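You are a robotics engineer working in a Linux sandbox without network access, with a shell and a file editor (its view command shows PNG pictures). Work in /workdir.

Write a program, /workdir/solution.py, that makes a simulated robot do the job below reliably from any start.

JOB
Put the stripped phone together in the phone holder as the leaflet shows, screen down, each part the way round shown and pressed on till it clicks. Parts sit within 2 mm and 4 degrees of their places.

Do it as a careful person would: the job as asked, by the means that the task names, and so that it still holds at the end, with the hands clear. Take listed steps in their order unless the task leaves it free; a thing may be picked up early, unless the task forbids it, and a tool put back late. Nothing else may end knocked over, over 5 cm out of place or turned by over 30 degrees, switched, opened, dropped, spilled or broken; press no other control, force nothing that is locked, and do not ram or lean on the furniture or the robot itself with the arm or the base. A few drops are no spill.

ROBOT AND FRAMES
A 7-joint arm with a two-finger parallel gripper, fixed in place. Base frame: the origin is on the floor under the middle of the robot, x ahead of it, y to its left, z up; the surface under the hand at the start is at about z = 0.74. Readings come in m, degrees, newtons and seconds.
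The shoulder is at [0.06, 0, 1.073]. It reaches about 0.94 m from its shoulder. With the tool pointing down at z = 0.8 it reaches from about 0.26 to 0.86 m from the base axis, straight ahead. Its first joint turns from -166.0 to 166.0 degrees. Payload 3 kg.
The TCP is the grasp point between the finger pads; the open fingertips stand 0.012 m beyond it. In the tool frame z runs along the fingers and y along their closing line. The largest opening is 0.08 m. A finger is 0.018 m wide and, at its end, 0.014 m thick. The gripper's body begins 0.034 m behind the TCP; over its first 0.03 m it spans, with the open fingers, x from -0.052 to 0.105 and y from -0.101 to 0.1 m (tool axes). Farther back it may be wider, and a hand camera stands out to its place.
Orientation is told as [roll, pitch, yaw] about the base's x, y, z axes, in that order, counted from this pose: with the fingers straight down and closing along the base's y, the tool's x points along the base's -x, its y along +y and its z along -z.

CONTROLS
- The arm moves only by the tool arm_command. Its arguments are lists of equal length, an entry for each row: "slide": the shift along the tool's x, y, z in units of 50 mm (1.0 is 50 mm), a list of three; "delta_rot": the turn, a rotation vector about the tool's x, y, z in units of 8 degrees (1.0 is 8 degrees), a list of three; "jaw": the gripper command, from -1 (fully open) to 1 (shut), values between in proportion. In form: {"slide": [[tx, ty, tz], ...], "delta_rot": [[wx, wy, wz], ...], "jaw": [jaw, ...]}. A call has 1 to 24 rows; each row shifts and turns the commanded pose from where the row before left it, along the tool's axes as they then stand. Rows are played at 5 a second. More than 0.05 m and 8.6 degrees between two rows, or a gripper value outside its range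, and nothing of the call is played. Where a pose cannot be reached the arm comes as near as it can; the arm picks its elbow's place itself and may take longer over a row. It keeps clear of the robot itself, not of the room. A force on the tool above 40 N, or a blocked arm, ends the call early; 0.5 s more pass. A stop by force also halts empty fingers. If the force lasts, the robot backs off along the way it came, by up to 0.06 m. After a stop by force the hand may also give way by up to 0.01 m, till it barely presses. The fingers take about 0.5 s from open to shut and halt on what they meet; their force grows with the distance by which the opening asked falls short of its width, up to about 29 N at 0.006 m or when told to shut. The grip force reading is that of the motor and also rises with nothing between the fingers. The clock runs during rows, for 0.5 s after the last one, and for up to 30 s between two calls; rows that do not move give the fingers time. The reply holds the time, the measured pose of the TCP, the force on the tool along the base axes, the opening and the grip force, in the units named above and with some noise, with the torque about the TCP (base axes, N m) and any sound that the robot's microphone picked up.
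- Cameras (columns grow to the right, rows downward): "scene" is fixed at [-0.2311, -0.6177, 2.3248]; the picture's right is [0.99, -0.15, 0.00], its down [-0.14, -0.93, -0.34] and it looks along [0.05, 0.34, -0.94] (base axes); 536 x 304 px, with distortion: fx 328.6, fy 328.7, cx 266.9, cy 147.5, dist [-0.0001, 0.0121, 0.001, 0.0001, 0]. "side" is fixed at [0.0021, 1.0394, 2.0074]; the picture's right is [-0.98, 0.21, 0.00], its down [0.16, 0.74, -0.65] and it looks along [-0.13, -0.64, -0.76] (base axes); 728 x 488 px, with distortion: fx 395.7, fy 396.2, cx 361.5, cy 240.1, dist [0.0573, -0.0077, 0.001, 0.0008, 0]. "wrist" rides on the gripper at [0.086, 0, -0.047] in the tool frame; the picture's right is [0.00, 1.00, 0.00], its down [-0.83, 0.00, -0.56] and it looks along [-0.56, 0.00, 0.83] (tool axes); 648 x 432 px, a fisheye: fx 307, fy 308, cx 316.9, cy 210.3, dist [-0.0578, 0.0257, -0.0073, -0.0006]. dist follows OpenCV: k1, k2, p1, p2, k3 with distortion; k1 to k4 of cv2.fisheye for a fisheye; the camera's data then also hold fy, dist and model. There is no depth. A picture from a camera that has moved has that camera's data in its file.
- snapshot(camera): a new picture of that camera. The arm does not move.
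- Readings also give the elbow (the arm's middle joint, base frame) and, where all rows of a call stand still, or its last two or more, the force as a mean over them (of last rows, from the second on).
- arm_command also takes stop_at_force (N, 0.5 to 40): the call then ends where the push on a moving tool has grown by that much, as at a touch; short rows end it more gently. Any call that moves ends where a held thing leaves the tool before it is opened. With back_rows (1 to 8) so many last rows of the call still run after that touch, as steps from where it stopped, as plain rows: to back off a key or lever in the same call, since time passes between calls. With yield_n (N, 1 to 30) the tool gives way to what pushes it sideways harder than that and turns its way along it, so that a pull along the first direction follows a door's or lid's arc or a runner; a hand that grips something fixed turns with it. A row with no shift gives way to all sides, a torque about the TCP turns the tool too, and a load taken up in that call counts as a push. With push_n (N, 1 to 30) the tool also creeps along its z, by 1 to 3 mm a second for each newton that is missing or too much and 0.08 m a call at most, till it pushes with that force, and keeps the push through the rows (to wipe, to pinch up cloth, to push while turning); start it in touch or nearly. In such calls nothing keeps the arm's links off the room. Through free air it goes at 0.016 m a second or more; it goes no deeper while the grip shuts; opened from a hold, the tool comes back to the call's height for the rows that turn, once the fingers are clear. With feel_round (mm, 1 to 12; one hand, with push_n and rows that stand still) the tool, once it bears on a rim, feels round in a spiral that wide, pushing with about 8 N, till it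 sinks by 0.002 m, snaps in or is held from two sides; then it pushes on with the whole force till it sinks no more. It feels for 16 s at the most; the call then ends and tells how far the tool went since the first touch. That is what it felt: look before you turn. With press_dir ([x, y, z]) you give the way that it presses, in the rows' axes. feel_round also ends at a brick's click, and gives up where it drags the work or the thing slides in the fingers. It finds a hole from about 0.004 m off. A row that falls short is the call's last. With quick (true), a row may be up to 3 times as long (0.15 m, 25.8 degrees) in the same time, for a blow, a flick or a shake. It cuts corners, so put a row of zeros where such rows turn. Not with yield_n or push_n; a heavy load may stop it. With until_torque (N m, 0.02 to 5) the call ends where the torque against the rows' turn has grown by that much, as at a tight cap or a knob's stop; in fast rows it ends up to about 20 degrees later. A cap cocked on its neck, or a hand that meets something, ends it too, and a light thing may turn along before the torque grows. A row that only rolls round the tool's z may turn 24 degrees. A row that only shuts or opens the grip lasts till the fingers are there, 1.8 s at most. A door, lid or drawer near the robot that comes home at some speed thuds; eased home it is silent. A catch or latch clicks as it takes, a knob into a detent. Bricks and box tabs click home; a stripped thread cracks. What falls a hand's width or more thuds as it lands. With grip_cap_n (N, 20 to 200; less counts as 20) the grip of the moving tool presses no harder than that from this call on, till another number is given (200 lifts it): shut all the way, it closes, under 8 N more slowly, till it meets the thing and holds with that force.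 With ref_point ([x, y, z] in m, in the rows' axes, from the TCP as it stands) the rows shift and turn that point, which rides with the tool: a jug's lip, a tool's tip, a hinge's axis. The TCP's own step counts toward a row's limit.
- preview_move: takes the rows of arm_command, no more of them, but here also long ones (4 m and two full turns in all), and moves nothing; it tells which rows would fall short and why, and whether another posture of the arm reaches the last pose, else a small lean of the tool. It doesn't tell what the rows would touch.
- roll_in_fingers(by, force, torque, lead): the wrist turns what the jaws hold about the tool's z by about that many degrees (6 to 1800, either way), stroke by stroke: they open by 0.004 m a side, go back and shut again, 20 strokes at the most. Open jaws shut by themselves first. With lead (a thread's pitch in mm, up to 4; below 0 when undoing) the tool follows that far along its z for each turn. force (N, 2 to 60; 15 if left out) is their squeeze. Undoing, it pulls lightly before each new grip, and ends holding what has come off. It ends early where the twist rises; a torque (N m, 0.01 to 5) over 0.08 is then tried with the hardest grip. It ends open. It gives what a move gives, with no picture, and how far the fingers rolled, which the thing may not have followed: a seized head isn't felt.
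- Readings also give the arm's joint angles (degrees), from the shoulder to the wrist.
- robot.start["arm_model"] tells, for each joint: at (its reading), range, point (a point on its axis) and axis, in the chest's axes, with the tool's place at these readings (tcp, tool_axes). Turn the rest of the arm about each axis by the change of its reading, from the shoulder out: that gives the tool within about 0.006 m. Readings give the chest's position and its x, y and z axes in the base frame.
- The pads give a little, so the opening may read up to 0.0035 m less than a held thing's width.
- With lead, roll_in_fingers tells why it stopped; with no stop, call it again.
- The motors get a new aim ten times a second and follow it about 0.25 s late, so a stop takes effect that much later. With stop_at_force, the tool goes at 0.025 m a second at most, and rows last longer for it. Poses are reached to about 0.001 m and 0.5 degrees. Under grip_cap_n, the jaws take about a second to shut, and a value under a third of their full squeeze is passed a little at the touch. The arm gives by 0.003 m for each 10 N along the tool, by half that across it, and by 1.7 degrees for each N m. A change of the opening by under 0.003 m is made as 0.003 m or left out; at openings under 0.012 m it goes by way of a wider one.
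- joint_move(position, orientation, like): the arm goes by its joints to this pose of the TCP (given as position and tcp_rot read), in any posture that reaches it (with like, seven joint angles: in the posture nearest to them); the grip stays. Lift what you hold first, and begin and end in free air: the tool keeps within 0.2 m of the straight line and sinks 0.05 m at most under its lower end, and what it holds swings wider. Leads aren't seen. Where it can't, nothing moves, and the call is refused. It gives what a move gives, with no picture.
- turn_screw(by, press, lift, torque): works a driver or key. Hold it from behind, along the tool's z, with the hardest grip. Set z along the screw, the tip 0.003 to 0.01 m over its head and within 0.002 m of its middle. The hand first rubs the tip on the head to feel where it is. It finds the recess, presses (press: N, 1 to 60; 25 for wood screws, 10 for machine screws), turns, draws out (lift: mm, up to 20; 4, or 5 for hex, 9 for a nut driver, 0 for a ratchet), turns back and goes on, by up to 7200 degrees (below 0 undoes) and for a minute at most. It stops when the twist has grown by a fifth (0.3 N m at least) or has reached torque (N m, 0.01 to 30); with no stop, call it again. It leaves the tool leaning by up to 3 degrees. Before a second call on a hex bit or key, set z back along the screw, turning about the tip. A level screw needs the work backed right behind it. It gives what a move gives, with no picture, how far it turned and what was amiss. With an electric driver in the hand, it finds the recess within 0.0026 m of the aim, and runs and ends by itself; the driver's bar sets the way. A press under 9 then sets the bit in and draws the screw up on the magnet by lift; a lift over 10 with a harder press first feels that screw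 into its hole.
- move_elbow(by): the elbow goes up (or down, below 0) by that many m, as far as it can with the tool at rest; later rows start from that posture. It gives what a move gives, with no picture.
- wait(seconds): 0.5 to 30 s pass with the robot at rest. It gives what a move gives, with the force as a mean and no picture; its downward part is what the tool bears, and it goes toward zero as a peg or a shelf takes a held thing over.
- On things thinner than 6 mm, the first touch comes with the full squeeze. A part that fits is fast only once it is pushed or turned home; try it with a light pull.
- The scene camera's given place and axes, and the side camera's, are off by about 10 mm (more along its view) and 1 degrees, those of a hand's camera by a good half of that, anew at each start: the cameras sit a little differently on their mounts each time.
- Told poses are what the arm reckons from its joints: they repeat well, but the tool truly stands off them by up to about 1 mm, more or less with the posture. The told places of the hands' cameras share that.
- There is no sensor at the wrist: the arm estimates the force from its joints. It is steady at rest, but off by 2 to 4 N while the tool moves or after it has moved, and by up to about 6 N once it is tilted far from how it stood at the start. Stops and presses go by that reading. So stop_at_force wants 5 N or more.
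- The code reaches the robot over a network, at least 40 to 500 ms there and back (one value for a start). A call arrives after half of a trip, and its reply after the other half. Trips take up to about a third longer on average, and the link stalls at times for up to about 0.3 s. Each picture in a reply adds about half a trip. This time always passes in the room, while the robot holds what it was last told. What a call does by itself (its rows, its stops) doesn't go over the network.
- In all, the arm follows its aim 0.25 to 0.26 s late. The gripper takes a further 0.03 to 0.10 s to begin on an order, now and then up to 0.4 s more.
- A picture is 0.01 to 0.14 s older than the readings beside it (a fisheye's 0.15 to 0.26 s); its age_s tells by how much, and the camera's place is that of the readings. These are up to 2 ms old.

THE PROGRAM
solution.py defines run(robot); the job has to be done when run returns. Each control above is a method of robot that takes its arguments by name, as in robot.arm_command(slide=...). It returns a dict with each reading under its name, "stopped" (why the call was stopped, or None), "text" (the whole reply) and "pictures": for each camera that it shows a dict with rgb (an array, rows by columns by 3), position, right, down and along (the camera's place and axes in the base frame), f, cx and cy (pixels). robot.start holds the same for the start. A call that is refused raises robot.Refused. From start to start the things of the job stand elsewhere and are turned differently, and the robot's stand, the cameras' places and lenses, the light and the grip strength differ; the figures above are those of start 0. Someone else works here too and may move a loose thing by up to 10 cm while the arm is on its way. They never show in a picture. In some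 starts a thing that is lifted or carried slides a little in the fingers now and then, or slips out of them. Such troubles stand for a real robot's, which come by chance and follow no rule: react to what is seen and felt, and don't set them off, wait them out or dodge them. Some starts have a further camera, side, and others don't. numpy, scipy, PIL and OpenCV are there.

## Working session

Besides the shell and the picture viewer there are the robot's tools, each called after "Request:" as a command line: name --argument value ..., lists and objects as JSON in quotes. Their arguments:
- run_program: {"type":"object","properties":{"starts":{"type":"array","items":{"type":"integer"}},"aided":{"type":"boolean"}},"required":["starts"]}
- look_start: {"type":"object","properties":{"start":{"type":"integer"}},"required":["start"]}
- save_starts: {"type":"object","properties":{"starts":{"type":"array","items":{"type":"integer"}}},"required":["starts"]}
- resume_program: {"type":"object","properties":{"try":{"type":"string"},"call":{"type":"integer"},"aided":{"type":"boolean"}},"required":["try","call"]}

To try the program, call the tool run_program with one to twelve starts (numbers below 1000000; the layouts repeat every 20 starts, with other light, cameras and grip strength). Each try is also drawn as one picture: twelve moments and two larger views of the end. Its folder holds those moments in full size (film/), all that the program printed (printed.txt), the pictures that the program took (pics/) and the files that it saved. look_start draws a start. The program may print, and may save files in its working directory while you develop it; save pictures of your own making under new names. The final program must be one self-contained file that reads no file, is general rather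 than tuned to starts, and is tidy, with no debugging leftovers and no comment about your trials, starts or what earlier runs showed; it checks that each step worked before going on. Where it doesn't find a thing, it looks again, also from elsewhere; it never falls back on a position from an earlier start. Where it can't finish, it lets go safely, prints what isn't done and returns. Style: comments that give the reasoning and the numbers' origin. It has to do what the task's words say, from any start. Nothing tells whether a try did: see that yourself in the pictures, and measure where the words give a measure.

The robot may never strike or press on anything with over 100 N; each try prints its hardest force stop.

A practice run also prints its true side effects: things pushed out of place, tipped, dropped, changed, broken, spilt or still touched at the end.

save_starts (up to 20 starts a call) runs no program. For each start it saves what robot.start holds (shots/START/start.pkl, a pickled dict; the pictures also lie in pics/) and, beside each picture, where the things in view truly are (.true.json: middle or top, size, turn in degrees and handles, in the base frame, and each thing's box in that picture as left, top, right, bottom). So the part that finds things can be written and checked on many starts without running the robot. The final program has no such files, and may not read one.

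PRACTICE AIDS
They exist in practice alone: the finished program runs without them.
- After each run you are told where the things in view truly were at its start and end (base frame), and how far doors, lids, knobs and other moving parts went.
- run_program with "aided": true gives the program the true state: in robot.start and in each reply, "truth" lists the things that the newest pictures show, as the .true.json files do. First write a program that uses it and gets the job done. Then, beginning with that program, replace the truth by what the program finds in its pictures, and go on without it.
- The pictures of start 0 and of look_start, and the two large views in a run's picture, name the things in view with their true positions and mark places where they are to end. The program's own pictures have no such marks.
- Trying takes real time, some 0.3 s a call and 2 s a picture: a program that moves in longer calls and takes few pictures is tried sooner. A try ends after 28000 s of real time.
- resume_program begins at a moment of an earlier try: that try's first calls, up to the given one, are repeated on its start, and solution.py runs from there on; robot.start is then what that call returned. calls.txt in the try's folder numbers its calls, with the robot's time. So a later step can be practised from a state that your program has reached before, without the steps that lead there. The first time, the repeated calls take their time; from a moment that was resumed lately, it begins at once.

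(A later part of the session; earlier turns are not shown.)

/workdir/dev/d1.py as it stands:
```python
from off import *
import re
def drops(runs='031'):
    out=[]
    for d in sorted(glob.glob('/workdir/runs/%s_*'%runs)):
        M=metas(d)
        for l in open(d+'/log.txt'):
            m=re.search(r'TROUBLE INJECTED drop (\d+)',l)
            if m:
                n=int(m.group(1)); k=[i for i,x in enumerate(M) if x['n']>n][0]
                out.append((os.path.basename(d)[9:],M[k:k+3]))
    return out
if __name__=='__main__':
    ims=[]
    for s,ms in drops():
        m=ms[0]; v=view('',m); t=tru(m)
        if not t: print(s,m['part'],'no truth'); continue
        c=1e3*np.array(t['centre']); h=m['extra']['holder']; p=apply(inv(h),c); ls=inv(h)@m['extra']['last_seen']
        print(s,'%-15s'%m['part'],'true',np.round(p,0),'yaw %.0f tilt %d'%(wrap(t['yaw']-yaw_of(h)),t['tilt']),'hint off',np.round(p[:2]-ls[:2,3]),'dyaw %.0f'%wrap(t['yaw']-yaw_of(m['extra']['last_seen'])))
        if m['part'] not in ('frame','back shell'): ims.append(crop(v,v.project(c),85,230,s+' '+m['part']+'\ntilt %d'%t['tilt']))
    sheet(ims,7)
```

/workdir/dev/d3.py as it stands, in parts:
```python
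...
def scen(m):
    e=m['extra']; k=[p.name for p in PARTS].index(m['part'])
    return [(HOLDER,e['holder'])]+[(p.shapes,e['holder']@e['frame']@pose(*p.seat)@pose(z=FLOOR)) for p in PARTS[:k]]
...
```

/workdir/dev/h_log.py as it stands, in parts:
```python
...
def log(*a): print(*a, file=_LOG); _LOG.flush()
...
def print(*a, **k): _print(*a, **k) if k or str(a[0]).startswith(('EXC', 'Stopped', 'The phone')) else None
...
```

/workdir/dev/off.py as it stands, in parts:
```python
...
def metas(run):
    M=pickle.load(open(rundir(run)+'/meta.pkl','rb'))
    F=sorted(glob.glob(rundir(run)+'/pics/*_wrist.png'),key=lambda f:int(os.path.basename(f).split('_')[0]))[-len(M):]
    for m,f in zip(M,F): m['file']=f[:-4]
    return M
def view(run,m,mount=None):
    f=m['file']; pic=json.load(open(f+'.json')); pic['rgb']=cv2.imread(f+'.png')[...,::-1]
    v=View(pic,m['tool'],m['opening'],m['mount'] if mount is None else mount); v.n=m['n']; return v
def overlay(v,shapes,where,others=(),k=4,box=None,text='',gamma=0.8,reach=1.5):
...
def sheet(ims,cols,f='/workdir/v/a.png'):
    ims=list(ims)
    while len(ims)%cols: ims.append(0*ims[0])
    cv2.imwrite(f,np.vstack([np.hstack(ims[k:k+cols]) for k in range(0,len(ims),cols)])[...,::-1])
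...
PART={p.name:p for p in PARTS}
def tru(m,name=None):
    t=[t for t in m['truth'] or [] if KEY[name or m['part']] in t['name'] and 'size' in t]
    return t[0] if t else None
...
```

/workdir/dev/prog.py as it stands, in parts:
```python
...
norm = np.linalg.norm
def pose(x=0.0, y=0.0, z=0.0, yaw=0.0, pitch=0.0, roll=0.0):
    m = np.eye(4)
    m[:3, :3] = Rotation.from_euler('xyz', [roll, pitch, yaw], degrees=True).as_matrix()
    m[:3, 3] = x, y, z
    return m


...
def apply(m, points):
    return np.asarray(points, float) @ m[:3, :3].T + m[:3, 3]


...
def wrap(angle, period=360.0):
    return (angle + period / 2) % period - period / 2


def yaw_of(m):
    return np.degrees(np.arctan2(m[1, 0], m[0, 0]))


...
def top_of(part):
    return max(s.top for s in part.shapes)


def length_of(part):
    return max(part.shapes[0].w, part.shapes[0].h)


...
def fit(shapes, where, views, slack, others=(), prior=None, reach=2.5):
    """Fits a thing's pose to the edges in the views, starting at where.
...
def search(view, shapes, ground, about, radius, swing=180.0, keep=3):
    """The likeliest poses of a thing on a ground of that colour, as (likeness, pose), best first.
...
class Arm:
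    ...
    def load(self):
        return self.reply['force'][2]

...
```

```bash
cd /workdir && for d in runs/033_*; do awk -v d=$(basename $d | cut -c10-) '/^====/{p=$2" "$3} (p=="main board"||p=="charging board"){ if($1=="recognised"||$1=="again"){r=$0} if($1=="grip"){g=$0; n[p]++} if($1=="descent"){e=$0; sub(/.*\[/,"[",e); gr=""; ih=""} if($1=="gripped"){gr=$2" "$5} if($1=="in"){ih=$0} if(($1=="TROUBLE"||$1=="RESULT")&&g!=""){ if(n[p]>1){ sub(/[^[]*\[/,"[",r); sub(/opening.*/,"",g); t=$0; sub(/the arm stopped: stopped in/,"",t); print d, substr(p,1,4), substr(r,1,44), g, e, gr, substr(ih,10), substr(t,10,36)} g=""}}' $d/log.txt; done | sed 's/  */ /g; s/-0\.0/0/g; s/ 0\.0/ 0/g' | cut -c1-215
```

```text
140 main [-278.0 -46.4 11.0 | 2.1 -0.4 -0.1]', '0.87' grip 180 [0.0 0 -1.0 | 180.0 0 0] [-0.1 0.48 -0.16] 52.3 17 [ 0.28 03 -0.48] [-0.72 06 -0.32] 0.83 INJECTED drop 256
140 main [-180.9 -29.9 10.6 | 12.1 28.2 0.2] 0.80 grip 360 [0.0 0 1.1 | 0 0 0] [-0.17 08 1.16] 52.3 17 [ 0.15 0.11 -0.76] [ 0.36 -0.7 -0.33] 0.82 it has to be taken anew 280
140 main [0.4 -105.5 -0.2 | -0.2 0 -0.2] 0.76 grip 180 [0 0 1.1 | 180.0 0 0] [-0.39 0.41 01] 49.1 18 [ 04 04 -0.14] [ 0.15 -0.1 -0.54] 0.85 main board proud -0.1 True
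140 char [-154.4 -36.9 4.7 | 1.7 -0.9 0] 0.79 grip 180 [0.0 0 1.1 | 180.0 0 0] [-0.22 05 04] 36.9 18 [-0.37 09 0.51] [ 0.34 0.28 -0.85] 0.77 INJECTED drop 481
140 char [-110.8 -25.4 0.3 | 32.1 0.5 -0.1] 0.80 grip 180 [0 0 1.1 | 180.0 0 0] [ 04 -0.47 0.18] 36.9 18 [-0.28 -0.1 0.22] [ 0.84 09 -1.1 ] 0.79 INJECTED drop 516
140 char [-110.6 -25.5 0.2 | 31.5 0.9 0.1] 0.80 grip 180 [0.0 0 1.1 | 180.0 0 0] [ 0.3 0.14 -0.26] 36.9 17 [-0.33 -0.12 0.13] [ 0.66 -1.12 -0.78] 0.76 charging board proud 0.5 True
141 main [-277.6 1.5 10.9 | -5.1 -0.2 0]', '0.86') grip 180 [0.0 0 -1.0 | 180.0 0 0] [-0.13 06 0.42] 52.3 17 [-0.14 06 -0.28] [ 0.2 03 -0.11] 0.77 INJECTED drop 243
141 char [-108.8 -5.3 3.2 | 2.1 2.4 0.8] 0.77 grip 180 [0 0 1.1 | 180.0 0 0] [-0.19 -0.14 0.72] 37.1 18 [-0.25 -0.25 -0.41] [ 0.2 0.28 05] 0.69 INJECTED drop 444
141 char [-110.2 -6.6 3.4 | 24.8 2.4 0.6] 0.79 grip 180 [0.0 0 1.1 | 180.0 0 0] [-0.42 -0.52 0.53] row 1: the held thing left the too
141 char [-111.0 -6.2 3.3 | 25.3 1.8 -0.5] 0.69 grip 360 [0 0 1.1 | 0 0 0] [0.34 0.47 0.35] 36.7 18 [08 05 02] [ 1.51 1.06 -0.34] 0.50 INJECTED drop 496
141 char [28.2 -4.5 20.6 | -1.1 0 0.2]', '0.65') 1 grip 180 [0 0 1.4 | 180.0 0 0] [ 05 0.26 -0.1 ] 41.7 15 [ 02 0.3 -1.57] [-1.8 0.41 -0.14] 0.57 charging board proud 2.5 False
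141 char [53.1 6.4 23.3 | 1.5 0.2 0.1]', '0.62') 1.50 grip 180 [0 0 1.1 | 180.0 0 0] [ 08 0.15 -0.46] 36.7 18 [06 0.32 -0.72] [-1.32 0.21 -0.41] 0.71 charging board proud 3.6 False
141 char [50.9 1.6 23.8 | -2.7 5.0 -1.7] 0.68 grip 180 [0.0 0 1.1 | 180.0 0 0] [ 0.31 -0.35 -1. ] 34.3 0 it is not between the fingers 606
141 char [50.7 -1.5 22.4 | -1.7 0.2 0.5]', '0.69') 1. grip 180 [0 0 1.1 | 180.0 0 0] [ 0.35 0.84 -0.87] 36.7 18 [07 0.62 -1.29] [-2.4 -1.56 -0.19] 0.67 charging board proud 2.5 False
141 char [51.0 1.4 22.8 | -3.6 0.2 0.2]', '0.69') 1.5 grip 180 [0.0 0 1.1 | 180.0 0 0] [ 0.1 0.32 -1.03] 36.7 19 [03 0.39 -0.86] [-1.98 -1.43 -0.3 ] 0.72 charging board proud 2.3 False
141 char [51.6 0.8 22.6 | -2.5 0.2 0.2]', '0.66') 1.5 grip 180 [0.0 0 1.1 | 180.0 0 0] [ 0.18 -0.11 -1.38] 36.7 18 [ 0. 0.46 -1.15] [-1.71 -1.9 -0.26] 0.68 charging board proud 2.5 False
141 char [51.9 0.9 23.0 | -1.7 0.1 0.2]', '0.68') 1.5 grip 180 [0 0 1.1 | 180.0 0 0] [ 0.23 05 -0.64] 33.9 1 it is not between the fingers 761
141 char [39.8 -0.9 22.7 | -4.3 0.1 0]', '0.66') 1. grip 180 [0.0 0 1.1 | 180.0 0 0] [ 0.34 -0.36 -0.88] 36.7 18 [07 0.73 -1.22] [-2.75 -1.94 -0.23] 0.76 charging board proud 2.4 False
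142 main [-98.4 -10.1 0.7 | 0.8 1.0 0] 0.85 grip 180 [0.0 0 1.1 | 180.0 0 0] [-0.15 0.33 03] 49.1 18 [-0.23 04 -0.25] [ 0.18 -0.9 -0.43] 0.51 INJECTED drop 299
142 main [-98.8 -9.9 0.5 | 0.2 0.6 -0.1] 0.87 grip 180 [0.0 0 1.1 | 180.0 0 0] [0.42 0.2 0.46] 49.1 17 [03 03 0.22] [ 02 -0.86 -0.31] 0.52 main board proud 0 True
142 char [-46.7 -8.4 25.5 | 43.7 0.2 0.6]', '0.65') 1 grip 180 [0 0 1.1 | 180.0 0 0] [ 0.39 0.25 -0.47] 36.6 18 [07 0.56 -1.13] [-2.97 0.39 -0.22] 0.56 INJECTED drop 436
142 char [-7.0 -3.4 21.6 | 9.2 9.1 1.8] 0.61 grip 180 [0.0 0 2.6 | 180.0 0 0] [07 01 -0.43] 33.9 0 it is not between the fingers 462
142 char [-6.1 -1.2 22.4 | 6.6 0.1 0.3]', '0.65') 1.5 grip 180 [0 0 1.9 | 180.0 0 0] [-0.2 08 0.62] 36.8 18 [-0.25 0.41 -0.68] [-2.43 0.45 07] 0.53 INJECTED drop 485
142 char [-4.4 -1.8 21.7 | 1.6 -0.2 0.1]', '0.65') 1. grip 180 [0.0 0 1.1 | 180.0 0 0] [-0.2 0.71 03] 36.8 18 [ 0.12 0.61 -0.45] [-2.79 0.97 -0.41] 0.66 row 3: the held thing left the too
142 char [-6.1 -3.8 21.0 | -0.3 0.4 0]', '0.61') 1. grip 360 [0 0 1.1 | 0 0 0] [ 08 0.31 03] 36.8 18 [07 -0.17 0.37] [ 0.77 0.16 -0.43] 0.62 charging board proud -0.1 True
143 main [-95.3 -9.7 4.8 | 0.6 -18.5 -0.5] 0.77 grip 180 [0 0 1.1 | 180.0 0 0] [08 -0.41 -0.53] 49.0 19 [ 0.23 06 -0.63] [ 0.79 -0.99 -0.61] 0.80 it has to be taken anew 282
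143 main [0.6 -105.3 0 | -0.7 0.1 -0.1] 0.81 grip 180 [0.0 0 1.1 | 180.0 0 0] [-0.4 0.72 -0.13] 49.0 21 [-0.18 04 -0.49] [-0.39 -0.23 -0.46] 0.78 INJECTED drop 324
143 main [-25.9 -9.8 23.1 | -1.6 0 1.4]', '0.78') 1 grip 180 [0.0 0 1.1 | 180.0 0 0] [ 0.34 -0.25 08] 49.0 19 [ 0.13 04 -0.13] [-0.23 -0.13 -0.69] 0.73 main board proud -0.1 True
143 char [-96.3 -15.3 0.5 | -9.9 0.4 0.1] 0.80 grip 180 [-4.5 0 1.1 | 180.0 0 0] [0.2 0.5 0.26] 37.0 17 [07 -0.16 07] [ 0.9 -1.29 -0.26] 0.31 it has to be taken anew 468
143 char [0 -104.8 0.3 | -0.9 -0.2 -0.1] 0.81 grip 180 [0.0 0 1.1 | 180.0 0 0] [01 02 0.25] 37.0 19 [-0.1 -0.12 0.12] [ 0.35 -0.29 -0.26] 0.66 INJECTED drop 513
143 char [16.7 -71.7 -0.1 | -0.8 0.6 0.4] 0.72 grip 270 [0 0 -0.6 | -90.0 0 0] [-0.35 0.38 -0.57] 12.6 18 [0.08 01 04] [-1.34 0.51 -0.12] 0.43 it has to be taken anew 539
143 char [0.7 -105.0 0.3 | 0.4 0 -0.1] 0.82 grip 180 [0 0 1.1 | 180.0 0 0] [06 0.41 -0.46] 32.5 0 it is not between the fingers 585
143 char [-7.8 -109.9 0.1 | -3.8 -0.4 0] 0.79 grip 180 [0 0 1.1 | 180.0 0 0] [ 0.45 0.24 -0.38] 37.0 20 [ 01 -0.1 -0.18] [ 0.14 0.78 -0.2 ] 0.68 INJECTED drop 619
143 char [-7.5 -109.1 -0.3 | -4.1 0.3 0] 0.80 grip 180 [0.0 0 1.1 | 180.0 0 0] [ 0.14 07 -0.45] 37.0 19 [ 06 -0.13 -0.55] [ 0.29 02 -0.36] 0.75 charging board proud -0.3 True
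144 main [-98.8 -21.2 4.3 | 9.5 -16.0 -2.1] 0.68 grip 180 [0.0 0 1.1 | 180.0 0 0] [ 0.32 0.27 -0.96] 49.2 16 [ 0.48 06 03] [ 0.63 -1.27 -0.58] 0.78 it has to be taken anew 293
144 main [0.6 -105.2 -0.4 | -0.7 0.2 0] 0.81 grip 180 [0.0 0 1.1 | 180.0 0 0] [ 0.26 -0.34 -0.54] 49.2 17 [04 03 06] [ 0.1 -0.14 -0.45] 0.78 INJECTED drop 338
144 main [-10.1 -69.4 4.6 | -2.0 0.3 10.6] 0.72 grip 270 [0 0 -1.0 | -90.0 0 0] [ 07 -0.19 -11.69] the fingers do not get down beside 
144 main [-10.6 -69.4 4.0 | -1.7 0.8 10.2] 0.74 grip 450 [0 0 -1.0 | 90.0 0 0] [0.53 0.17 0.1 ] 29.0 18 [-0.21 08 -0.41] [ 0.37 -0.8 -0.21] 0.75 it has to be taken anew 381
144 main [0.3 -105.1 -0.3 | 0 0.1 0] 0.82 grip 180 [0 0 1.1 | 180.0 0 0] [ 0.24 -0.61 -0.14] 49.2 18 [ 0.24 02 -0.1 ] [ 09 0.66 -0.22] 0.78 main board proud 0.1 True
144 char [6.6 -12.2 21.6 | 1.5 0.4 -0.7]', '0.73') 1. grip 180 [0 0 1.1 | 180.0 0 0] [-0.3 -0.36 0.26] 37.0 17 [-0. -0.19 0.37] [ 0.91 1.51 -0.18] 0.76 INJECTED drop 531
145 main [-189.3 12.9 3.5 | -8.6 -0.4 -0.3] 0.77 grip 180 [0 0 1.1 | 180.0 0 0] [ 0.43 -0.47 0.35] 49.1 21 [ 0.32 02 -0.27] [ 0.32 0.15 -0.26] 0.81 INJECTED drop 272
145 main [-151.1 9.3 14.4 | -16.2 -0.4 -1.9]', '0.84' grip 180 [0 0 1.1 | 180.0 0 0] [ 0.18 -0.17 0.26] row 3: the held thing left the too
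145 main [-151.4 9.9 14.1 | -16.8 0 -1.7]', '0.81' grip 180 [5.2 0 1.1 | 180.0 0 0] [ 0.3 0.19 -0.18] 49.3 10 [ 0.13 01 -0.45] [ 0.14 -0.13 -0.28] 0.76 it has to be taken anew 312
145 main [-0.2 -105.1 -0.2 | -0.2 0.4 -0.2] 0.80 grip 180 [0.0 0 1.1 | 180.0 0 0] [-0.38 -0.56 -0.49] 49.1 20 [ 0.11 01 -0.33] [ 0.33 0.16 -0.65] 0.81 main board proud -0.1 True
146 main [-107.7 -11.0 2.4 | 0.8 8.7 -0.1] 0.63 grip 180 [0.0 0 1.1 | 180.0 0 0] [ 0.52 -0.24 -0.35] 49.0 22 [-0.29 07 -0.12] [ 0.8 0.79 -0.16] 0.52 it has to be taken anew 286
146 main [-0.7 -105.1 -0.4 | -0.3 0.1 -0.1] 0.76 grip 180 [0.0 0 1.1 | 180.0 0 0] [-0. -0.16 -0.32] 49.1 21 [05 08 03] [ 0.16 -0.15 -0.26] 0.75 INJECTED drop 333
146 main [-4.7 -91.7 -0.4 | -0.3 -0.1 -0.3] 0.77 grip 180 [0.0 0 1.1 | 180.0 0 0] [ 0.15 0.16 07] 49.1 21 [07 07 -0.14] [ 0.59 03 -0.54] 0.75 main board proud 0 True
146 char [18.1 -4.9 21.2 | -1.3 0 0.2]', '0.69') 1. grip 180 [0 0 1.1 | 180.0 0 0] [ 0.28 01 -0.13] 41.6 14 [04 0.44 -1.2 ] [-2.59 0.11 06] 0.49 INJECTED drop 460
146 char [39.5 -3.9 24.7 | -1.5 0 0.2]', '0.55') 1. grip 180 [0 0 1.1 | 180.0 0 0] [05 -0.33 -0.61] 36.8 20 [ 07 0.29 -0.35] [-0.89 -1.8 -0.43] 0.62 INJECTED drop 482
146 char [45.4 -3.5 25.1 | -6.3 0.1 0.3]', '0.58') 1. grip 180 [0 0 1.1 | 180.0 0 0] [09 -0.15 0.47] 36.8 21 [07 01 0.15] [ 0.42 -0.92 -0.34] 0.67 charging board proud 2.4 False
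146 char [53.0 -1.0 24.4 | 2.6 0.1 0.9]', '0.52') 1.4 grip 180 [0.0 0 1.1 | 180.0 0 0] [ 0.35 -0.39 0.2 ] 36.7 21 [ 0.14 0.71 06] [-2.77 -0.22 -0.48] 0.67 charging board proud 2.5 False
146 char [52.2 2.8 24.2 | -5.2 -18.0 4.3] 0.55 grip 180 [0 0 1.1 | 180.0 0 4.0] [ 0.94 1.2 -2.08] 36.8 20 [02 03 -1.11] [-0.56 4.21 -0.44] 0.43 it has to be taken anew 617
146 char [-0.7 -106.0 0.6 | -2.8 0.2 0.1] 0.76 grip 180 [0 0 1.1 | 180.0 0 0] [ 02 0.28 -0.41] 36.7 20 [ 0.1 0.77 -1.43] [-2.77 -1.19 -0.45] 0.63 charging board proud 2.5 False
146 char [51.5 0.5 24.2 | -5.4 -17.3 3.7] 0.56 grip 180 [0.0 0 1.1 | 180.0 0 3.0] [-0.33 0.53 -1.74] row 3: the held thing left the too
146 char [50.2 1.3 23.4 | -11.6 0.1 0.2]', '0.55') 1. grip 180 [0 0 1.1 | 180.0 0 0] [-0.14 07 -0.2 ] 36.8 21 [04 07 -0.41] [ 0.15 0.73 -0.44] 0.67 charging board proud 2.4 False
146 char [53.9 2.1 23.1 | -1.5 0.1 0.2]', '0.60') 1.5 grip 180 [0 0 1.1 | 180.0 0 0] [04 0.49 -0.5 ] 36.8 21 [ 0.24 -0.27 1.41] [-0.33 1. -0.44] 0.58 charging board proud 3.4 False
146 char [54.6 0.3 23.9 | -1.6 0.1 -0.4]', '0.59') 1. grip 180 [0 0 1.1 | 180.0 0 0] [-0.3 0.2 0.11] 36.7 20 [0.02 0.29 0.63] [-1.49 2.69 -0.47] 0.58 charging board proud 2.5 False
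146 char [51.3 0.6 22.8 | -2.7 0.1 0.2]', '0.57') 1.5 grip 180 [0.0 0 1.1 | 180.0 0 0] [06 0.51 -1.11] 36.7 21 [ 03 0.52 02] [-4.48 1.17 -0.36] 0.55 charging board proud 2.4 False
147 main [-167.7 0.8 3.3 | -3.3 0.1 -0.5] 0.82 grip 180 [0.0 0 1.1 | 180.0 0 0] [0.34 06 0.32] row 3: the held thing left the too
147 main [-168.0 0.9 3.6 | -3.6 -0.2 0.2] 0.74 grip 360 [0 0 1.1 | 0 0 0] [-0.28 -0.36 0.65] 49.1 22 [ 0.17 02 -0.25] [ 03 02 -0.37] 0.64 INJECTED drop 292
147 main [-167.8 0.9 3.5 | -4.4 0 -0.3] 0.79 grip 180 [5.2 0 1.1 | 180.0 0 0] [0.14 09 08] 49.0 21 [ 0.34 03 -0.5 ] [ 0.25 0.11 -0.3 ] 0.73 it has to be taken anew 316
147 main [0.3 -104.8 -0.3 | 0.4 -0.1 -0.3] 0.81 grip 180 [0.0 0 1.1 | 180.0 0 0] [-0.43 0.16 -0.29] 49.1 21 [-0.13 06 -0.26] [ 0.46 0.24 -0.56] 0.76 main board proud -0.2 True
147 char [-176.1 -6.3 4.2 | -5.0 -1.4 -0.1] 0.81 grip 180 [0.0 0 1.1 | 180.0 0 0] [05 0.33 -0.79] 37.0 19 [-0.12 -0.2 -0.87] [ 0.85 0.88 -0.47] 0.69 INJECTED drop 470
147 char [-115.7 -7.6 0.4 | -22.6 -0.3 0] 0.78 grip 180 [0 0 1.1 | 180.0 0 0] [-0.15 06 0.27] 36.6 21 [-0.16 -0.23 1.74] [-4.41 1.9 -0.58] 0.56 INJECTED drop 497
147 char [-7.4 -3.8 21.3 | -0.2 12.1 -0.5] 0.65 grip 180 [0.0 -6.0 0.7 | 180.0 0 -4.0] [-0.28 -1.21 -0.35] 35.4 2 it is not between the fingers 521
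147 char [-6.4 -5.5 21.5 | 0.3 5.4 -2.6] 0.60 grip 180 [0 0 2.8 | 180.0 0 0] [ 0.27 -0.69 -1.08] the fingers do not get down beside 
147 char [-6.4 -5.5 21.5 | 0.2 1.3 -2.8] 0.59 grip 180 [0.0 0 2.3 | 180.0 0 0] [ 0.12 -0.23 -0.29] 34.6 2 it is not between the fingers 567
147 char [-6.5 -5.2 20.9 | 0.5 -1.5 -0.7] 0.50 grip 360 [0 0 1.8 | 0 0 0] [ 0.47 09 -0.19] 36.8 18 [08 05 -0.1 ] [ 2.1 1.44 -0.44] 0.49 row 3: the held thing left the too
147 char [-6.4 -5.1 20.9 | 0 -0.1 0.1]', '0.63') 1 grip 180 [4.5 0 1.1 | 180.0 0 0] [ 0.13 0.22 -0.11] 39.8 20 [ 0.11 -1.34 -3.01] [-7.29 2.78 -0.1 ] 0.60 it has to be taken anew 621
147 char [0.3 -103.6 0.2 | 0.8 -0.2 0] 0.72 grip 180 [0.0 0 1.1 | 180.0 0 0] [02 0.2 -0.55] 36.7 21 [-0.12 08 0.77] [-2.58 0.48 -0.95] 0.65 it has slid in the fingers 684
147 char [1.0 -105.0 0.1 | -2.5 -0.5 -0.1] 0.77 grip 180 [0.0 0 1.1 | 180.0 0 0] [-0.77 04 0.16] 36.8 20 [-0.21 -0.2 -0.28] [ 0.57 -0.88 -0.57] 0.69 charging board proud -0.3 True
148 main [-40.6 1.6 23.4 | -6.5 11.4 -1.0] 0.74 grip 180 [0.0 0 1.1 | 180.0 0 0] [-0.43 06 -0.54] 49.2 19 [ 06 08 05] [ 0.37 -0.76 -0.25] 0.76 it has to be taken anew 268
148 main [-0.3 -104.6 -0.3 | -0.3 0 0.1] 0.82 grip 180 [0.0 0 1.1 | 180.0 0 0] [ 0.28 -0.52 -0.3 ] 49.2 19 [ 06 08 -0.29] [ 0.1 0.35 -0.22] 0.77 INJECTED drop 318
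148 main [-11.2 -55.5 6.4 | -0.8 0.5 14.5] 0.81 grip 270 [0 -9.3 -1.0 | -90.0 0 0] [-0.11 -0.15 -0.5 ] 28.9 18 [04 07 03] [09 03 -0.13] 0.77 row 4: the held thing left the too
148 main [-0.5 -105.3 -0.3 | 0.7 -0.3 -0.1] 0.84 grip 180 [0.0 0 1.1 | 180.0 0 0] [ 0.28 -0.8 0.11] 49.2 19 [-0.13 07 -0.3 ] [ 0. 0.71 -0.39] 0.76 main board proud -0.7 True
148 char [-128.2 3.3 -0.3 | 1.4 -0.9 -0.1] 0.82 grip 180 [0 0 1.1 | 180.0 0 0] [-0.43 0.23 0.34] 37.0 20 [-0.12 -0.21 -0.24] [ 0.53 0.67 -0.58] 0.83 INJECTED drop 553
148 char [-3.4 1.3 20.6 | 3.5 -0.1 0.2]', '0.76') 1.6 grip 180 [0.0 0 1.4 | 180.0 0 0] [ 02 -0.33 -0. ] 36.6 17 [ 06 0.33 -0.85] [-1.84 -0.37 -0.57] 0.69 INJECTED drop 580
148 char [27.3 0.6 19.7 | -2.1 0.7 0.2]', '0.76') 1.6 grip 180 [0 0 2.4 | 180.0 0 0] [ 0.48 0.22 -0.48] 34.0 0 it is not between the fingers 600
148 char [16.0 -1.9 21.2 | -3.5 -0.2 0.1]', '0.78') 1 grip 180 [0 0 1.1 | 180.0 0 0] [ 0. 0.56 -0.35] 36.6 19 [-0.18 0.6 -0.89] [-2.41 -0.65 -0.13] 0.66 charging board proud 0.4 False
148 char [53.4 1.2 22.5 | -6.8 0.2 0.2]', '0.68') 1.5 grip 180 [0 0 1.1 | 180.0 0 0] [0.3 0.24 07] 36.6 20 [ 04 -0.1 03] [-0.61 2.8 -0.17] 0.69 charging board proud -0.7 True
149 main [-113.3 -13.2 2.6 | -15.2 10.8 0.1] 0.78 grip 180 [0 0 1.1 | 180.0 0 0] [ 0.29 -0.34 -1.05] 49.1 19 [ 0.21 07 -0.13] [-0.53 0.21 -0.3 ] 0.52 it has to be taken anew 260
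149 main [0.1 -104.6 -0.1 | -0.6 -0.1 0.1] 0.82 grip 180 [0.0 0 1.1 | 180.0 0 0] [ 0.2 -0.17 -0.25] 49.1 19 [ 01 09 -0.2 ] [ 0.29 0.56 -0.45] 0.83 INJECTED drop 306
149 main [0 -104.7 -0.2 | -1.0 0.2 0] 0.81 grip 180 [0 0 1.1 | 180.0 0 0] [0.21 0.59 0.32] 49.1 20 [ 0.29 08 08] [ 0.26 0.33 -0.5 ] 0.81 main board proud -0.2 True
149 char [-100.7 -119.2 0 | 15.6 0.3 -0.2] 0.80 grip 180 [0.0 0 1.1 | 180.0 0 0] [-0.23 0.29 0.66] 36.9 19 [-0.29 -0.17 -0.13] [03 -0.45 -0.48] 0.77 INJECTED drop 507
149 char [-72.7 -96.9 -0.2 | 12.4 0.9 -0.3] 0.73 grip 180 [0 0 1.1 | 180.0 0 0] [ 0.18 05 -0.46] 36.9 18 [ 02 -0.15 02] [ 0.22 -1.25 -0.58] 0.76 INJECTED drop 533
```

```bash
cd /workdir && python - <<'E'
import glob,re,collections,numpy as np
d=collections.defaultdict(list); g=collections.defaultdict(list)
for f in sorted(glob.glob('runs/03*/log.txt')):
    p=None
    for l in open(f):
        if l.startswith('===='): p=' '.join(l.split()[1:-1]); first=True; last=None
        if p and first and l.startswith('  recognised'): last=float(re.search(r"'(\d\.\d\d)'\)",l).group(1))
        if p and first and l.startswith('  gripped'):
            first=False; d[p].append(last); g[p].append(float(l.split()[1]))
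for p,v in d.items(): print(p,len(v),np.round(sorted(v)[:6],2),np.median(v),'| width',np.percentile(g[p],[0,10,50,90,100]))
E
grep -h -A4 '^==== camera' runs/03[23]*/log.txt | grep -c . ; for f in runs/03[23]*/log.txt; do awk '/^==== camera/{f=1} f&&/descent|gripped|in hand/{printf "%s ", $0} f&&/in hand/{print ""; exit}' $f; done | sed 's/  */ /g' | cut -c1-170; sed -n 366,374p runs/033_start140/calls.txt | cut -c1-200; ls runs/033_start140/pics | head -3; cat dev/off.py
```

```text
119
 descent 5.5:0 2.8:1 0.5:1 0.5:1 [-0.2 0.11 -0.45] gripped 9.9 of 11.1, 18 N, load 2 in hand [ 0.01 -0.18 -1.23] [ 1.41 -0.14 0.02] 0.53 
 descent 5.0:0 1.8:1 -0.2:2 [-0.52 0.28 0.16] gripped 9.9 of 11.1, 19 N, load 2 in hand [-0.05 0.26 0.25] [-0.46 -2.36 -0. ] 0.43 
 descent 5.6:1 2.4:1 0.4:1 0.4:1 [ 0.1 0.23 -0.42] gripped 9.9 of 11.1, 20 N, load -1 in hand [-0.07 0.01 0.02] [-0.49 -2.09 -0. ] 0.60 
 descent 5.2:0 3.3:1 0.9:1 [-0. -0.14 -0.86] gripped 9.7 of 11.1, 18 N, load 2 in hand [-0.06 0.07 -0.92] [-2.21 -2. 0. ] 0.73 
 descent 5.8:0 2.7:1 0.4:1 0.3:1 [-0.44 0.61 -0.28] gripped 9.8 of 11.1, 17 N, load 1 in hand [-0.03 -0.1 -1.28] [1.31 0.43 0.03] 0.57 
 descent 5.8:0 3.2:2 0.3:2 0.2:2 [-0.06 -0.51 -0.16] gripped 9.9 of 11.1, 22 N, load 0 in hand [-0.13 -0.2 -0.25] [ 3.1 -3.77 0.02] 0.74 
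 descent 5.0:1 2.8:2 0.9:-1 -0.2:-1 [ 0.44 -0.28 0.17] gripped 9.9 of 11.1, 18 N, load 3 in hand [-0.07 0.29 -0.62] [-4.18 -3.09 -0.03] 0.63 
 descent 5.1:0 1.9:-0 -0.1:-0 [-0.7 0.3 0.09] gripped 9.9 of 11.1, 19 N, load 2 in hand [-0.03 0.2 -0.4 ] [-0.78 -2.07 -0.01] 0.63 
 descent 4.7:2 2.6:0 0.2:-0 0.1:-1 [-0.34 -0.02 -0.07] gripped 9.8 of 11.1, 19 N, load 1 in hand [-0.1 -0.04 0.17] [ 1.1 -3.5 -0.01] 0.75 
 descent 5.6:-0 2.8:-1 0.9:-0 0.0:-1 [-0.17 0. -0.02] gripped 9.9 of 11.1, 18 N, load -2 in hand [-0. 0. -0.91] [-1.98 -3.14 -0. ] 0.82 
 descent 4.8:0 2.8:-1 0.7:-0 -0.4:-0 [ 0.01 -0. 0.36] gripped 9.7 of 11.1, 19 N, load 0 in hand [-0.08 -0.22 0.36] [-0.08 -1.6 -0. ] 0.74 
 descent 5.5:0 3.2:-0 0.7:-0 -0.2:0 [0.25 0.39 0.17] gripped 9.7 of 11.1, 19 N, load -0 in hand [-0.09 -0.04 -0.97] [ 3.45 -1.96 0.02] 0.65 
 descent 5.8:-0 2.7:0 0.7:0 0.7:0 [ 0.3 0.59 -0.68] gripped 9.8 of 11.1, 18 N, load 3 in hand [-0.08 0.18 -0.2 ] [-0.88 -2.22 -0.01] 0.55 
 descent 4.8:0 2.9:0 -0.3:0 -0.2:1 [ 0.48 -0.02 0.18] gripped 9.8 of 11.1, 20 N, load 0 in hand [-0.09 0.06 -0.5 ] [-1.88 -3. -0. ] 0.80 
 descent 5.3:1 3.4:-1 0.2:1 0.2:1 [-0.64 -0.03 -0.16] gripped 9.7 of 11.1, 25 N, load 2 in hand [-0.12 -0.02 -1.14] [-4.13 -3.53 -0.04] 0.68 
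 descent 5.2:1 3.2:1 0.0:0 [-0.19 -0. -0.04] gripped 9.9 of 11.1, 18 N, load 0 in hand [-0.17 0.27 -1.01] [-4.93 -4.56 -0.04] 0.76 
 descent 5.9:0 2.5:1 0.5:0 0.5:0 [-0.03 0.19 -0.5 ] gripped 9.7 of 11.1, 18 N, load 1 in hand [-0.13 0.11 -1.06] [ 1.68 -2.72 0.03] 0.62 
 descent 4.9:1 2.8:1 -0.4:1 -0.3:1 [-0.3 0.26 0.31] gripped 9.7 of 11.1, 21 N, load 1 in hand [-0.11 -0.17 -0.47] [ 1.47 -1.5 0.01] 0.51 
 descent 4.7:1 2.5:1 0.5:1 -0.7:1 [-0.18 0.18 0.7 ] gripped 9.6 of 11.1, 18 N, load 1 in hand [-0.11 -0.08 0.15] [-0.42 -2.23 0.01] 0.78 
 descent 5.1:-0 2.0:-0 -0.1:-1 [0.37 0.17 0.05] gripped 9.9 of 11.1, 18 N, load -1 in hand [-0.08 0.04 -0.9 ] [-2.72 -2.97 -0.01] 0.75 
366 620.4 s arm_command
367 621.6 s arm_command
368 623.5 s arm_command
369 623.6 s snapshot
370 625.1 s arm_command
371 626.4 s arm_command
372 627.3 s arm_command
373 629.3 s arm_command
374 630.6 s arm_command
000_scene.json
000_scene.png
000_side.json
import sys,time,json,pickle,glob,os; sys.path.insert(0,'/workdir/dev')
from prog import *
np.set_printoptions(precision=2,suppress=True,linewidth=200)
def ps(m): return '[%.1f %.1f %.1f | %.1f %.1f %.1f]' % (*m[:3, 3], *Rotation.from_matrix(m[:3, :3]).as_euler('xyz', degrees=True)[::-1])
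def rundir(r):
    return r if os.path.isdir(r) else glob.glob('/workdir/runs/'+r)[0]
def metas(run):
    M=pickle.load(open(rundir(run)+'/meta.pkl','rb'))
    F=sorted(glob.glob(rundir(run)+'/pics/*_wrist.png'),key=lambda f:int(os.path.basename(f).split('_')[0]))[-len(M):]
    for m,f in zip(M,F): m['file']=f[:-4]
    return M
def view(run,m,mount=None):
    f=m['file']; pic=json.load(open(f+'.json')); pic['rgb']=cv2.imread(f+'.png')[...,::-1]
    v=View(pic,m['tool'],m['opening'],m['mount'] if mount is None else mount); v.n=m['n']; return v
def overlay(v,shapes,where,others=(),k=4,box=None,text='',gamma=0.8,reach=1.5):
    e=v.expect(shapes,where,others)
    if box is None:
        p=v.project(apply(where,rims(shapes[:1],0.8)[0])); c=(p.min(0)+p.max(0))/2; h=(p.max(0)-p.min(0)).max()/2+12
    else: c,h=np.array(box[:2],float),box[2]
    S=k if k>20 else int(2*h*k); k=S/(2*h)
    M=np.array([[k,0,S/2-k*c[0]],[0,k,S/2-k*c[1]]]); im=cv2.warpAffine(v.rgb,M,(S,S),flags=cv2.INTER_CUBIC)
    im=np.ascontiguousarray((255*(np.clip(im,0,255)/255)**gamma).astype(np.uint8))
    if len(e.points):
        p=e.pixels; found,weight,_=v.measure(e,reach); miss=np.abs(np.sum((p-found)*e.across,1))
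        for q,w,m in zip(p@M[:,:2].T+M[:,2],weight,miss):
            cv2.circle(im,(int(q[0]*4),int(q[1]*4)),3,(0,255,0) if w>0.5 and m<0.8 else (255,0,0) if w>0.5 else (255,0,255),-1,cv2.LINE_AA,2)
    for i,t in enumerate(text.split('\n')): cv2.putText(im,t,(3,13+13*i),0,0.42,(255,255,0),2); cv2.putText(im,t,(3,13+13*i),0,0.42,(0,0,0),1)
    return im
def sheet(ims,cols,f='/workdir/v/a.png'):
    ims=list(ims)
    while len(ims)%cols: ims.append(0*ims[0])
    cv2.imwrite(f,np.vstack([np.hstack(ims[k:k+cols]) for k in range(0,len(ims),cols)])[...,::-1])
KEY={'frame':'phone frame','headphone module':'headphone','earpiece':'earpiece','coin motor':'coin','main board':'main board','camera':'square camera','charging board':'charging board','inner cover':'inner cover','loudspeaker':'loudspeaker','battery':'battery','back shell':'back shell'}
PART={p.name:p for p in PARTS}
def tru(m,name=None):
    t=[t for t in m['truth'] or [] if KEY[name or m['part']] in t['name'] and 'size' in t]
    return t[0] if t else None
def crop(v,c,h,S=200,text=''):
    k=S/(2*h); M=np.array([[k,0,S/2-k*c[0]],[0,k,S/2-k*c[1]]]); im=np.ascontiguousarray(np.clip(cv2.warpAffine(v.rgb,M,(S,S),flags=cv2.INTER_CUBIC),0,255).astype(np.uint8))
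    for i,t in enumerate(text.split('\n')): cv2.putText(im,t,(3,13+13*i),0,0.42,(255,255,0),2); cv2.putText(im,t,(3,13+13*i),0,0.42,(0,0,0),1)
    return imTraceback (most recent call last):
  File "<stdin>", line 7, in <module>
AttributeError: 'NoneType' object has no attribute 'group'
```

```bash
cd /workdir && cat > dev/d4.py <<'E'
from off import *
import re,collections
d=collections.defaultdict(list)
for f in sorted(glob.glob('/workdir/runs/03*/log.txt')):
    p=None
    for l in open(f):
        if l.startswith('===='): p=' '.join(l.split()[1:-1]); first=True; last=None
        if p and first and l.startswith('  recognised'):
            m=re.search(r"'(\d\.\d\d)'\)",l)
            if m: last=float(m.group(1))
        if p and first and l.startswith('  gripped') and last:
            first=False; d[p].append(last)
for p,v in d.items(): print(p,len(v),np.round(sorted(v)[:6],2),np.median(v))
run='033_start146'; M=[m for m in metas(run) if m['part']=='headphone module']
print([(m['n'],m['label']) for m in M][:12])
H=M[0]['extra']['holder']; P=PART['headphone module']; w=H@pose(-191.8,-121.4,10.5,-6.7)
ims=[overlay(view(run,m),P.shapes,w,k=330,text=str(m['n'])) for m in M[6:9]]
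sheet(ims,3)
E
cd dev && python d4.py
```

```text
frame 42 [0.69 0.72 0.72 0.73 0.74 0.75] 0.8
headphone module 40 [0.69 0.71 0.74 0.8  0.8  0.81] 0.92
earpiece 41 [0.59 0.7  0.71 0.74 0.77 0.78] 0.87
coin motor 41 [0.59 0.61 0.64 0.66 0.7  0.7 ] 0.77
main board 41 [0.76 0.76 0.79 0.79 0.8  0.81] 0.84
camera 40 [0.69 0.69 0.69 0.7  0.7  0.71] 0.77
charging board 39 [0.73 0.75 0.76 0.76 0.76 0.79] 0.82
inner cover 26 [0.85 0.87 0.92 0.92 0.92 0.92] 0.94
loudspeaker 26 [0.85 0.87 0.91 0.92 0.92 0.93] 0.95
battery 23 [0.85 0.87 0.89 0.9  0.91 0.92] 0.94
back shell 23 [0.79 0.83 0.84 0.84 0.85 0.85] 0.88
[(91, '_look_at2'), (93, '_look_at2'), (95, '_look_at2'), (97, 'inspect'), (100, '_look_at2'), (102, 'inspect'), (105, '_look_at2'), (107, '_look_at2'), (109, 'inspect'), (112, '_look_at2'), (114, '_look_at2'), (117, '_look_at2')]
```

View /workdir/v/a.png

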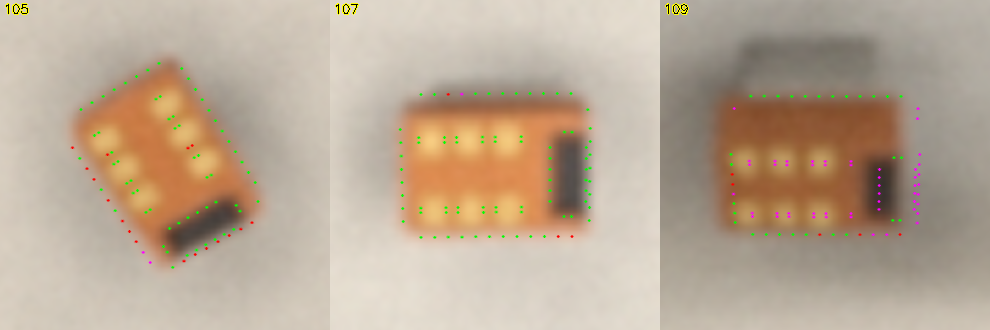

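```bash
cd /workdir && awk '/^==== headphone/{exit} 1' runs/033_start146/log.txt | grep -v truth | cut -c1-200 | tail -32; awk '/^==== earp/{f=1} /^==== charg/{f=0} f' runs/033_start146/log.txt | grep 'inspect\|recog\|in hand\|====\|hover\|again' | cut -c1-160 | head -40
```

```text
  view 0 (array([ 1.42, -0.48,  0.66,  0.03,  0.69, -0.02]), '0.92')
  view 1 (array([-0.07, -2.12,  0.05, -0.01, -0.02,  0.03]), '0.93')
  view 2 (array([-0.01, -1.19,  0.26,  0.21,  0.18, -0.  ]), '1.00')
  view 3 (array([ 0.05, -0.87,  0.05, -0.  ,  0.07,  0.01]), '0.87')
  view 4 (array([ 0.21, -0.99,  0.11, -0.11, -0.1 ,  0.01]), '0.86')
  view 5 (array([-0.08,  1.07,  0.04,  0.01, -0.04, -0.01]), '0.79')
  view 6 (array([-0.26,  0.19, -0.31, -0.09,  0.11, -0.04]), '1.00')
  view 7 (array([-0.02,  0.08,  0.2 ,  0.06, -0.04,  0.01]), '0.91')
  solved [433.2 384.3 740.1 | -45.0 0.0 0.0] mount [ 2.91  1.19 -2.72  0.1  -0.68 -0.19] 8 [0.16 0.63 0.27 0.15 0.09 0.03]
  view 8 (array([-0.14,  0.34, -0.19, -0.03,  0.02, -0.04]), '0.88')
  solved [433.2 384.3 740.1 | -45.0 0.0 0.0] mount [ 3.03  1.22 -2.73  0.1  -0.71 -0.17] 9 [0.18 0.69 0.25 0.15 0.1  0.04]
  view 9 (array([ 0.09,  0.06,  0.03,  0.16,  0.08, -0.11]), '0.92')
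  solved [433.2 384.3 740.1 | -45.0 0.0 0.0] mount [ 2.99  1.2  -2.72  0.09 -0.71 -0.17] 10 [0.16 0.7  0.26 0.16 0.1  0.1 ]
  view 10 (array([ 0.21, -0.14, -0.03, -0.09,  0.11, -0.01]), '1.00')
  solved [433.3 384.3 740.1 | -45.0 0.0 0.0] mount [ 2.95  1.21 -2.7   0.1  -0.7  -0.16] 11 [0.17 0.72 0.25 0.16 0.1  0.1 ]
  solved [433.2 384.3 740.4 | -45.0 0.0 0.0] mount [ 2.94  1.34 -2.97  0.1  -0.7  -0.17] 11 [0.19 0.73 0.27 0.16 0.1  0.1 ]
holder [433.2 384.3 740.4 | -45.0 0.0 0.0] felt - seen 0.3 10.5:0 9.5:-1 8.3:-1 7.3:-1 7.3:3 7.3:5 7.3:8 
==== frame 40
  overview 235 -15 0.90(186 -148) 0.49(215 -148) 0.44(185 -83) 0.41(188 -35) 0.74(186 -148) 0.49(215 -148) 0.42(68 -17) 0.38(67 18) 0.92(186 -148) 0.55(215 -147) 0.53(74 -47) 0.52(78 -17)
  inspect [185.7 -148.5 10.8 | -0.0 0.0 0.0] [185.2 -149.5 10.9 | 0.2 0.1 0.2] 0.80
  recognised ('[185.0 -149.5 11.2 | 0.2 -0.0 0.0]', '0.72') 1.64
  grip 180 [-0.0 0.0 -2.0 | 180.0 0.0 0.0] opening 64.8 True spare 367
  descent 7.0:0 3.9:0 1.7:-1 -0.2:0  [ 0.12 -0.83  0.17]
  gripped 56.2 of 56.8, 18 N, load 1
  in hand [ 0.21  0.01 -0.46] [ 1.11  0.3  -0.06] 0.63
  watch [ 0.01 -0.01 -0.01] [ 0.14  0.03 -0.01] 0.59 opening 56.2
  holder at hover [0.14 0.09 0.09 0.   0.   0.  ] 0.84
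  down [-0.5  -0.09 -0.45 -0.1   0.1  -0.12] 7.8:1 6.7:1 5.8:2 4.6:2 3.6:2 3.5:4 
  watch [ 0.1   0.05 -0.1 ] [-0.17 -0.01  0.04] 0.60 opening 56.2
  press 2.8:-0 0.6:-0 -0.1:2 -0.2:3 -0.2:6 -0.2:8
  RESULT frame proud -0.2 False
  check [-0.29  0.21  0.09] 0.77
==== earpiece 141
  inspect [-150.6 -124.1 10.8 | -8.2 0.0 0.0] [-148.4 -118.8 -6.8 | 83.6 0.0 -0.0] 0.61
  inspect [-149.6 -124.2 10.8 | 83.6 0.0 0.0] [-158.4 -125.5 -7.9 | 173.9 0.0 0.0] 0.63
  recognised ('[-147.6 -126.2 14.2 | -110.7 41.1 -13.5]', '0.47') 1.24
  inspect [-232.3 -114.2 10.8 | -8.2 0.0 0.0] [-233.3 -115.9 8.0 | -6.5 0.0 -0.0] 0.89
  recognised ('[-233.5 -116.8 11.1 | -6.3 0.0 -0.0]', '0.89') 1.83
  in hand [0.01 0.   0.37] [-2.97  0.84 -0.  ] 0.83
  holder at hover [ 0.07 -0.37  0.36  0.    0.    0.03] 0.73
==== coin motor 197
  inspect [-266.8 -106.1 10.8 | 0.0 0.0 0.0] [-275.4 -109.7 5.1 | 0.0 0.0 0.1] 0.68
  recognised ('[-275.3 -111.4 10.7 | -0.0 0.0 -0.1]', '0.64') 1.45
  in hand [0.01 0.08 0.09] [-0.35 -0.93 -0.  ] 0.78
  holder at hover [ 0.01 -0.26  0.07  0.    0.    0.03] 0.69
==== main board 242
  inspect [-248.1 -30.9 10.8 | -8.6 0.0 0.0] [-247.6 -31.4 9.8 | -6.8 -0.2 -0.0] 0.81
  recognised ('[-247.5 -31.4 10.3 | -6.8 -0.3 0.1]', '0.81') 1.73
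  in hand [ 0.27  0.02 -0.33] [ 0.37 -0.05 -0.5 ] 0.70
  inspect [-87.9 -7.7 10.8 | -1.7 0.0 0.0] [-107.2 -11.0 2.2 | 0.7 0.4 -0.1] 0.69
  recognised ('[-107.5 -11.0 3.0 | 0.7 8.9 1.3]', '0.79') 1.66
  again [-107.7 -11.0 2.4 | 0.8 8.7 -0.1] 0.63
  in hand [-0.29  0.07 -0.12] [ 0.8   0.79 -0.16] 0.52
  inspect [0.0 -105.0 0.0 | 0.0 0.0 0.0] [-0.5 -105.0 0.3 | -0.3 -0.0 0.0] 0.80
  recognised ('[-0.6 -105.1 -0.2 | -0.3 0.1 -0.1]', '0.78') 1.74
  again [-0.7 -105.1 -0.4 | -0.3 0.1 -0.1] 0.76
  in hand [-0.05  0.08  0.03] [ 0.16 -0.15 -0.26] 0.75
  inspect [-9.6 -73.8 10.8 | -0.5 0.0 0.0] [-4.4 -91.4 0.7 | -0.4 0.0 0.2] 0.79
  recognised ('[-4.6 -91.7 -0.1 | -0.3 -0.0 -0.2]', '0.79') 1.63
  again [-4.7 -91.7 -0.4 | -0.3 -0.1 -0.3] 0.77
  in hand [-0.07  0.07 -0.14] [ 0.59  0.03 -0.54] 0.75
  holder at hover [ 0.08  0.58 -0.45  0.    0.   -0.04] 0.78
==== camera 380
  inspect [-150.8 -126.2 11.2 | -6.7 0.0 0.0] [-151.1 -126.0 7.0 | -6.7 -0.0 -0.1] 0.79
  recognised ('[-150.0 -126.2 10.5 | -6.7 -0.3 -0.1]', '0.69') 1.65
  in hand [-0.13  0.11 -1.06] [ 1.68 -2.72  0.03] 0.62
  holder at hover [ 0.05  0.19 -0.22  0.    0.    0.55] 0.97
```

```bash
cd /workdir && cat dev/d3.py; nproc
```

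```text
from d1 import *
def scen(m):
    e=m['extra']; k=[p.name for p in PARTS].index(m['part'])
    return [(HOLDER,e['holder'])]+[(p.shapes,e['holder']@e['frame']@pose(*p.seat)@pose(z=FLOOR)) for p in PARTS[:k]]
def rep(f,part,t):
    c=1e3*np.array(t['centre']); d=apply(f.pose,(0,0,top_of(part)/2))-c
    return 'sup %.2f d %-18s yaw %+4.0f tilt %2.0f'%(f.support,np.round(d,0),wrap(yaw_of(f.pose)-t['yaw'],part.period or 1e-9),tilt_of(f.pose))
if __name__=='__main__':
  for s,ms in drops()[int(sys.argv[1])::2]:
    m=ms[0]; v=view('',m); t=tru(m); part=PART[m['part']]; hint=levelled(m['extra']['last_seen']); o=scen(m)
    t0=time.time(); f,_=recognise([v],part,hint,o); line='%s %-15s t%-3d %s %.0fs'%(s,part.name,t['tilt'],rep(f,part,t),time.time()-t0)
    v2=view('',ms[1])
    if norm(gap(v.tool,v2.tool)[3:])<15 and norm(gap(v.tool,v2.tool)[:2])<120:
        t0=time.time(); f,_=recognise([v,v2],part,levelled(f.pose),o); line+=' || %s %.0fs'%(rep(f,part,t),time.time()-t0)
    print(line,flush=True)
2
```

```bash
cd /workdir && cat > dev/d5.py <<'E'
# joint support against per-view support, for true and false two-view sightings
from off import *
from d3 import scen
import re
out=[]
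runs=sorted(glob.glob('/workdir/runs/03[23]_*'))[int(sys.argv[1])::2]
for run in runs:
    M=metas(run); L=[l for l in open(run+'/log.txt') if l.startswith('  recognised')]
    I=[k for k,m in enumerate(M) if m['label']=='inspect' and M[k-1]['label']!='inspect']
    if len(I)!=len(L): print('skip',run,len(I),len(L)); continue
    for k,l in zip(I,L):
        m=M[k]; part=PART[m['part']]; x=[float(a) for a in re.findall(r'-?\d+\.\d+',l)]
        if len(x)<7: continue
        w=m['extra']['holder']@pose(*x[:6]); t=tru(m)
        ok=t is not None and norm(apply(w,(0,0,top_of(part)/2))-1e3*np.array(t['centre']))<4 and t['tilt']<60 and (not part.period or abs(wrap(yaw_of(w)-t['yaw'],part.period))<12)
        o=scen(m) if np.hypot(x[0],x[1])<140+length_of(part) else []
        V=[view('',M[k-1]),view('',m)]
        s=np.mean([fit(part.shapes,w,[v],(0.5,0.5,0,0,0,0),o).support for v in V])
        out.append((part.name,ok,x[6],s,os.path.basename(run),m['n']))
pickle.dump(out,open('/tmp/d5_%s.pkl'%sys.argv[1],'wb'))
E
cd dev && (python d5.py 0 & python d5.py 1; wait) && python - <<'E'
import pickle,numpy as np
o=pickle.load(open('/tmp/d5_0.pkl','rb'))+pickle.load(open('/tmp/d5_1.pkl','rb'))
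for p in dict.fromkeys(x[0] for x in o):
    T=sorted([x for x in o if x[0]==p and x[1]],key=lambda x:x[2]); F=sorted([x for x in o if x[0]==p and not x[1]],key=lambda x:-x[3])
    print(p,len(T),'true low',' '.join('%.2f>%.2f'%x[2:4] for x in T[:6]),'| false',len(F),' '.join('%.2f>%.2f'%x[2:4] for x in F[:7]))
E
```

```text
frame 33 true low 0.64>0.71 0.69>0.75 0.70>0.76 0.72>0.75 0.72>0.75 0.72>0.74 | false 0 
headphone module 22 true low 0.58>0.91 0.69>0.86 0.74>0.87 0.78>0.81 0.80>0.97 0.84>0.84 | false 26 0.71>0.71 0.55>0.59 0.53>0.53 0.51>0.52 0.51>0.51 0.48>0.49 0.47>0.48
earpiece 20 true low 0.59>0.87 0.70>0.75 0.78>0.84 0.79>0.93 0.80>0.90 0.83>0.89 | false 2 0.87>0.87 0.47>0.44
coin motor 20 true low 0.59>0.83 0.64>0.64 0.70>0.72 0.71>0.81 0.71>0.73 0.72>0.72 | false 0 
main board 70 true low 0.74>0.74 0.75>0.79 0.75>0.76 0.75>0.84 0.76>0.79 0.76>0.77 | false 0 
camera 22 true low 0.69>0.72 0.69>0.71 0.70>0.72 0.72>0.72 0.72>0.72 0.73>0.75 | false 4 0.50>0.50 0.42>0.41 0.37>0.37 0.31>0.35
charging board 111 true low 0.46>0.50 0.51>0.59 0.52>0.53 0.55>0.56 0.55>0.63 0.56>0.60 | false 2 0.38>0.39 0.35>0.37
inner cover 21 true low 0.75>0.82 0.77>0.75 0.82>0.81 0.82>0.83 0.85>0.88 0.86>0.87 | false 0 
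loudspeaker 17 true low 0.75>0.78 0.90>0.90 0.91>0.91 0.91>0.94 0.92>0.92 0.93>0.93 | false 34 0.75>0.76 0.70>0.70 0.70>0.67 0.59>0.62 0.59>0.62 0.59>0.59 0.59>0.57
battery 19 true low 0.82>0.83 0.86>0.92 0.87>0.88 0.89>0.89 0.90>0.93 0.92>0.96 | false 4 0.32>0.38 0.34>0.33 0.31>0.31 0.31>0.31
back shell 21 true low 0.75>0.76 0.79>0.80 0.81>0.86 0.83>0.91 0.84>0.94 0.84>0.92 | false 0 
```

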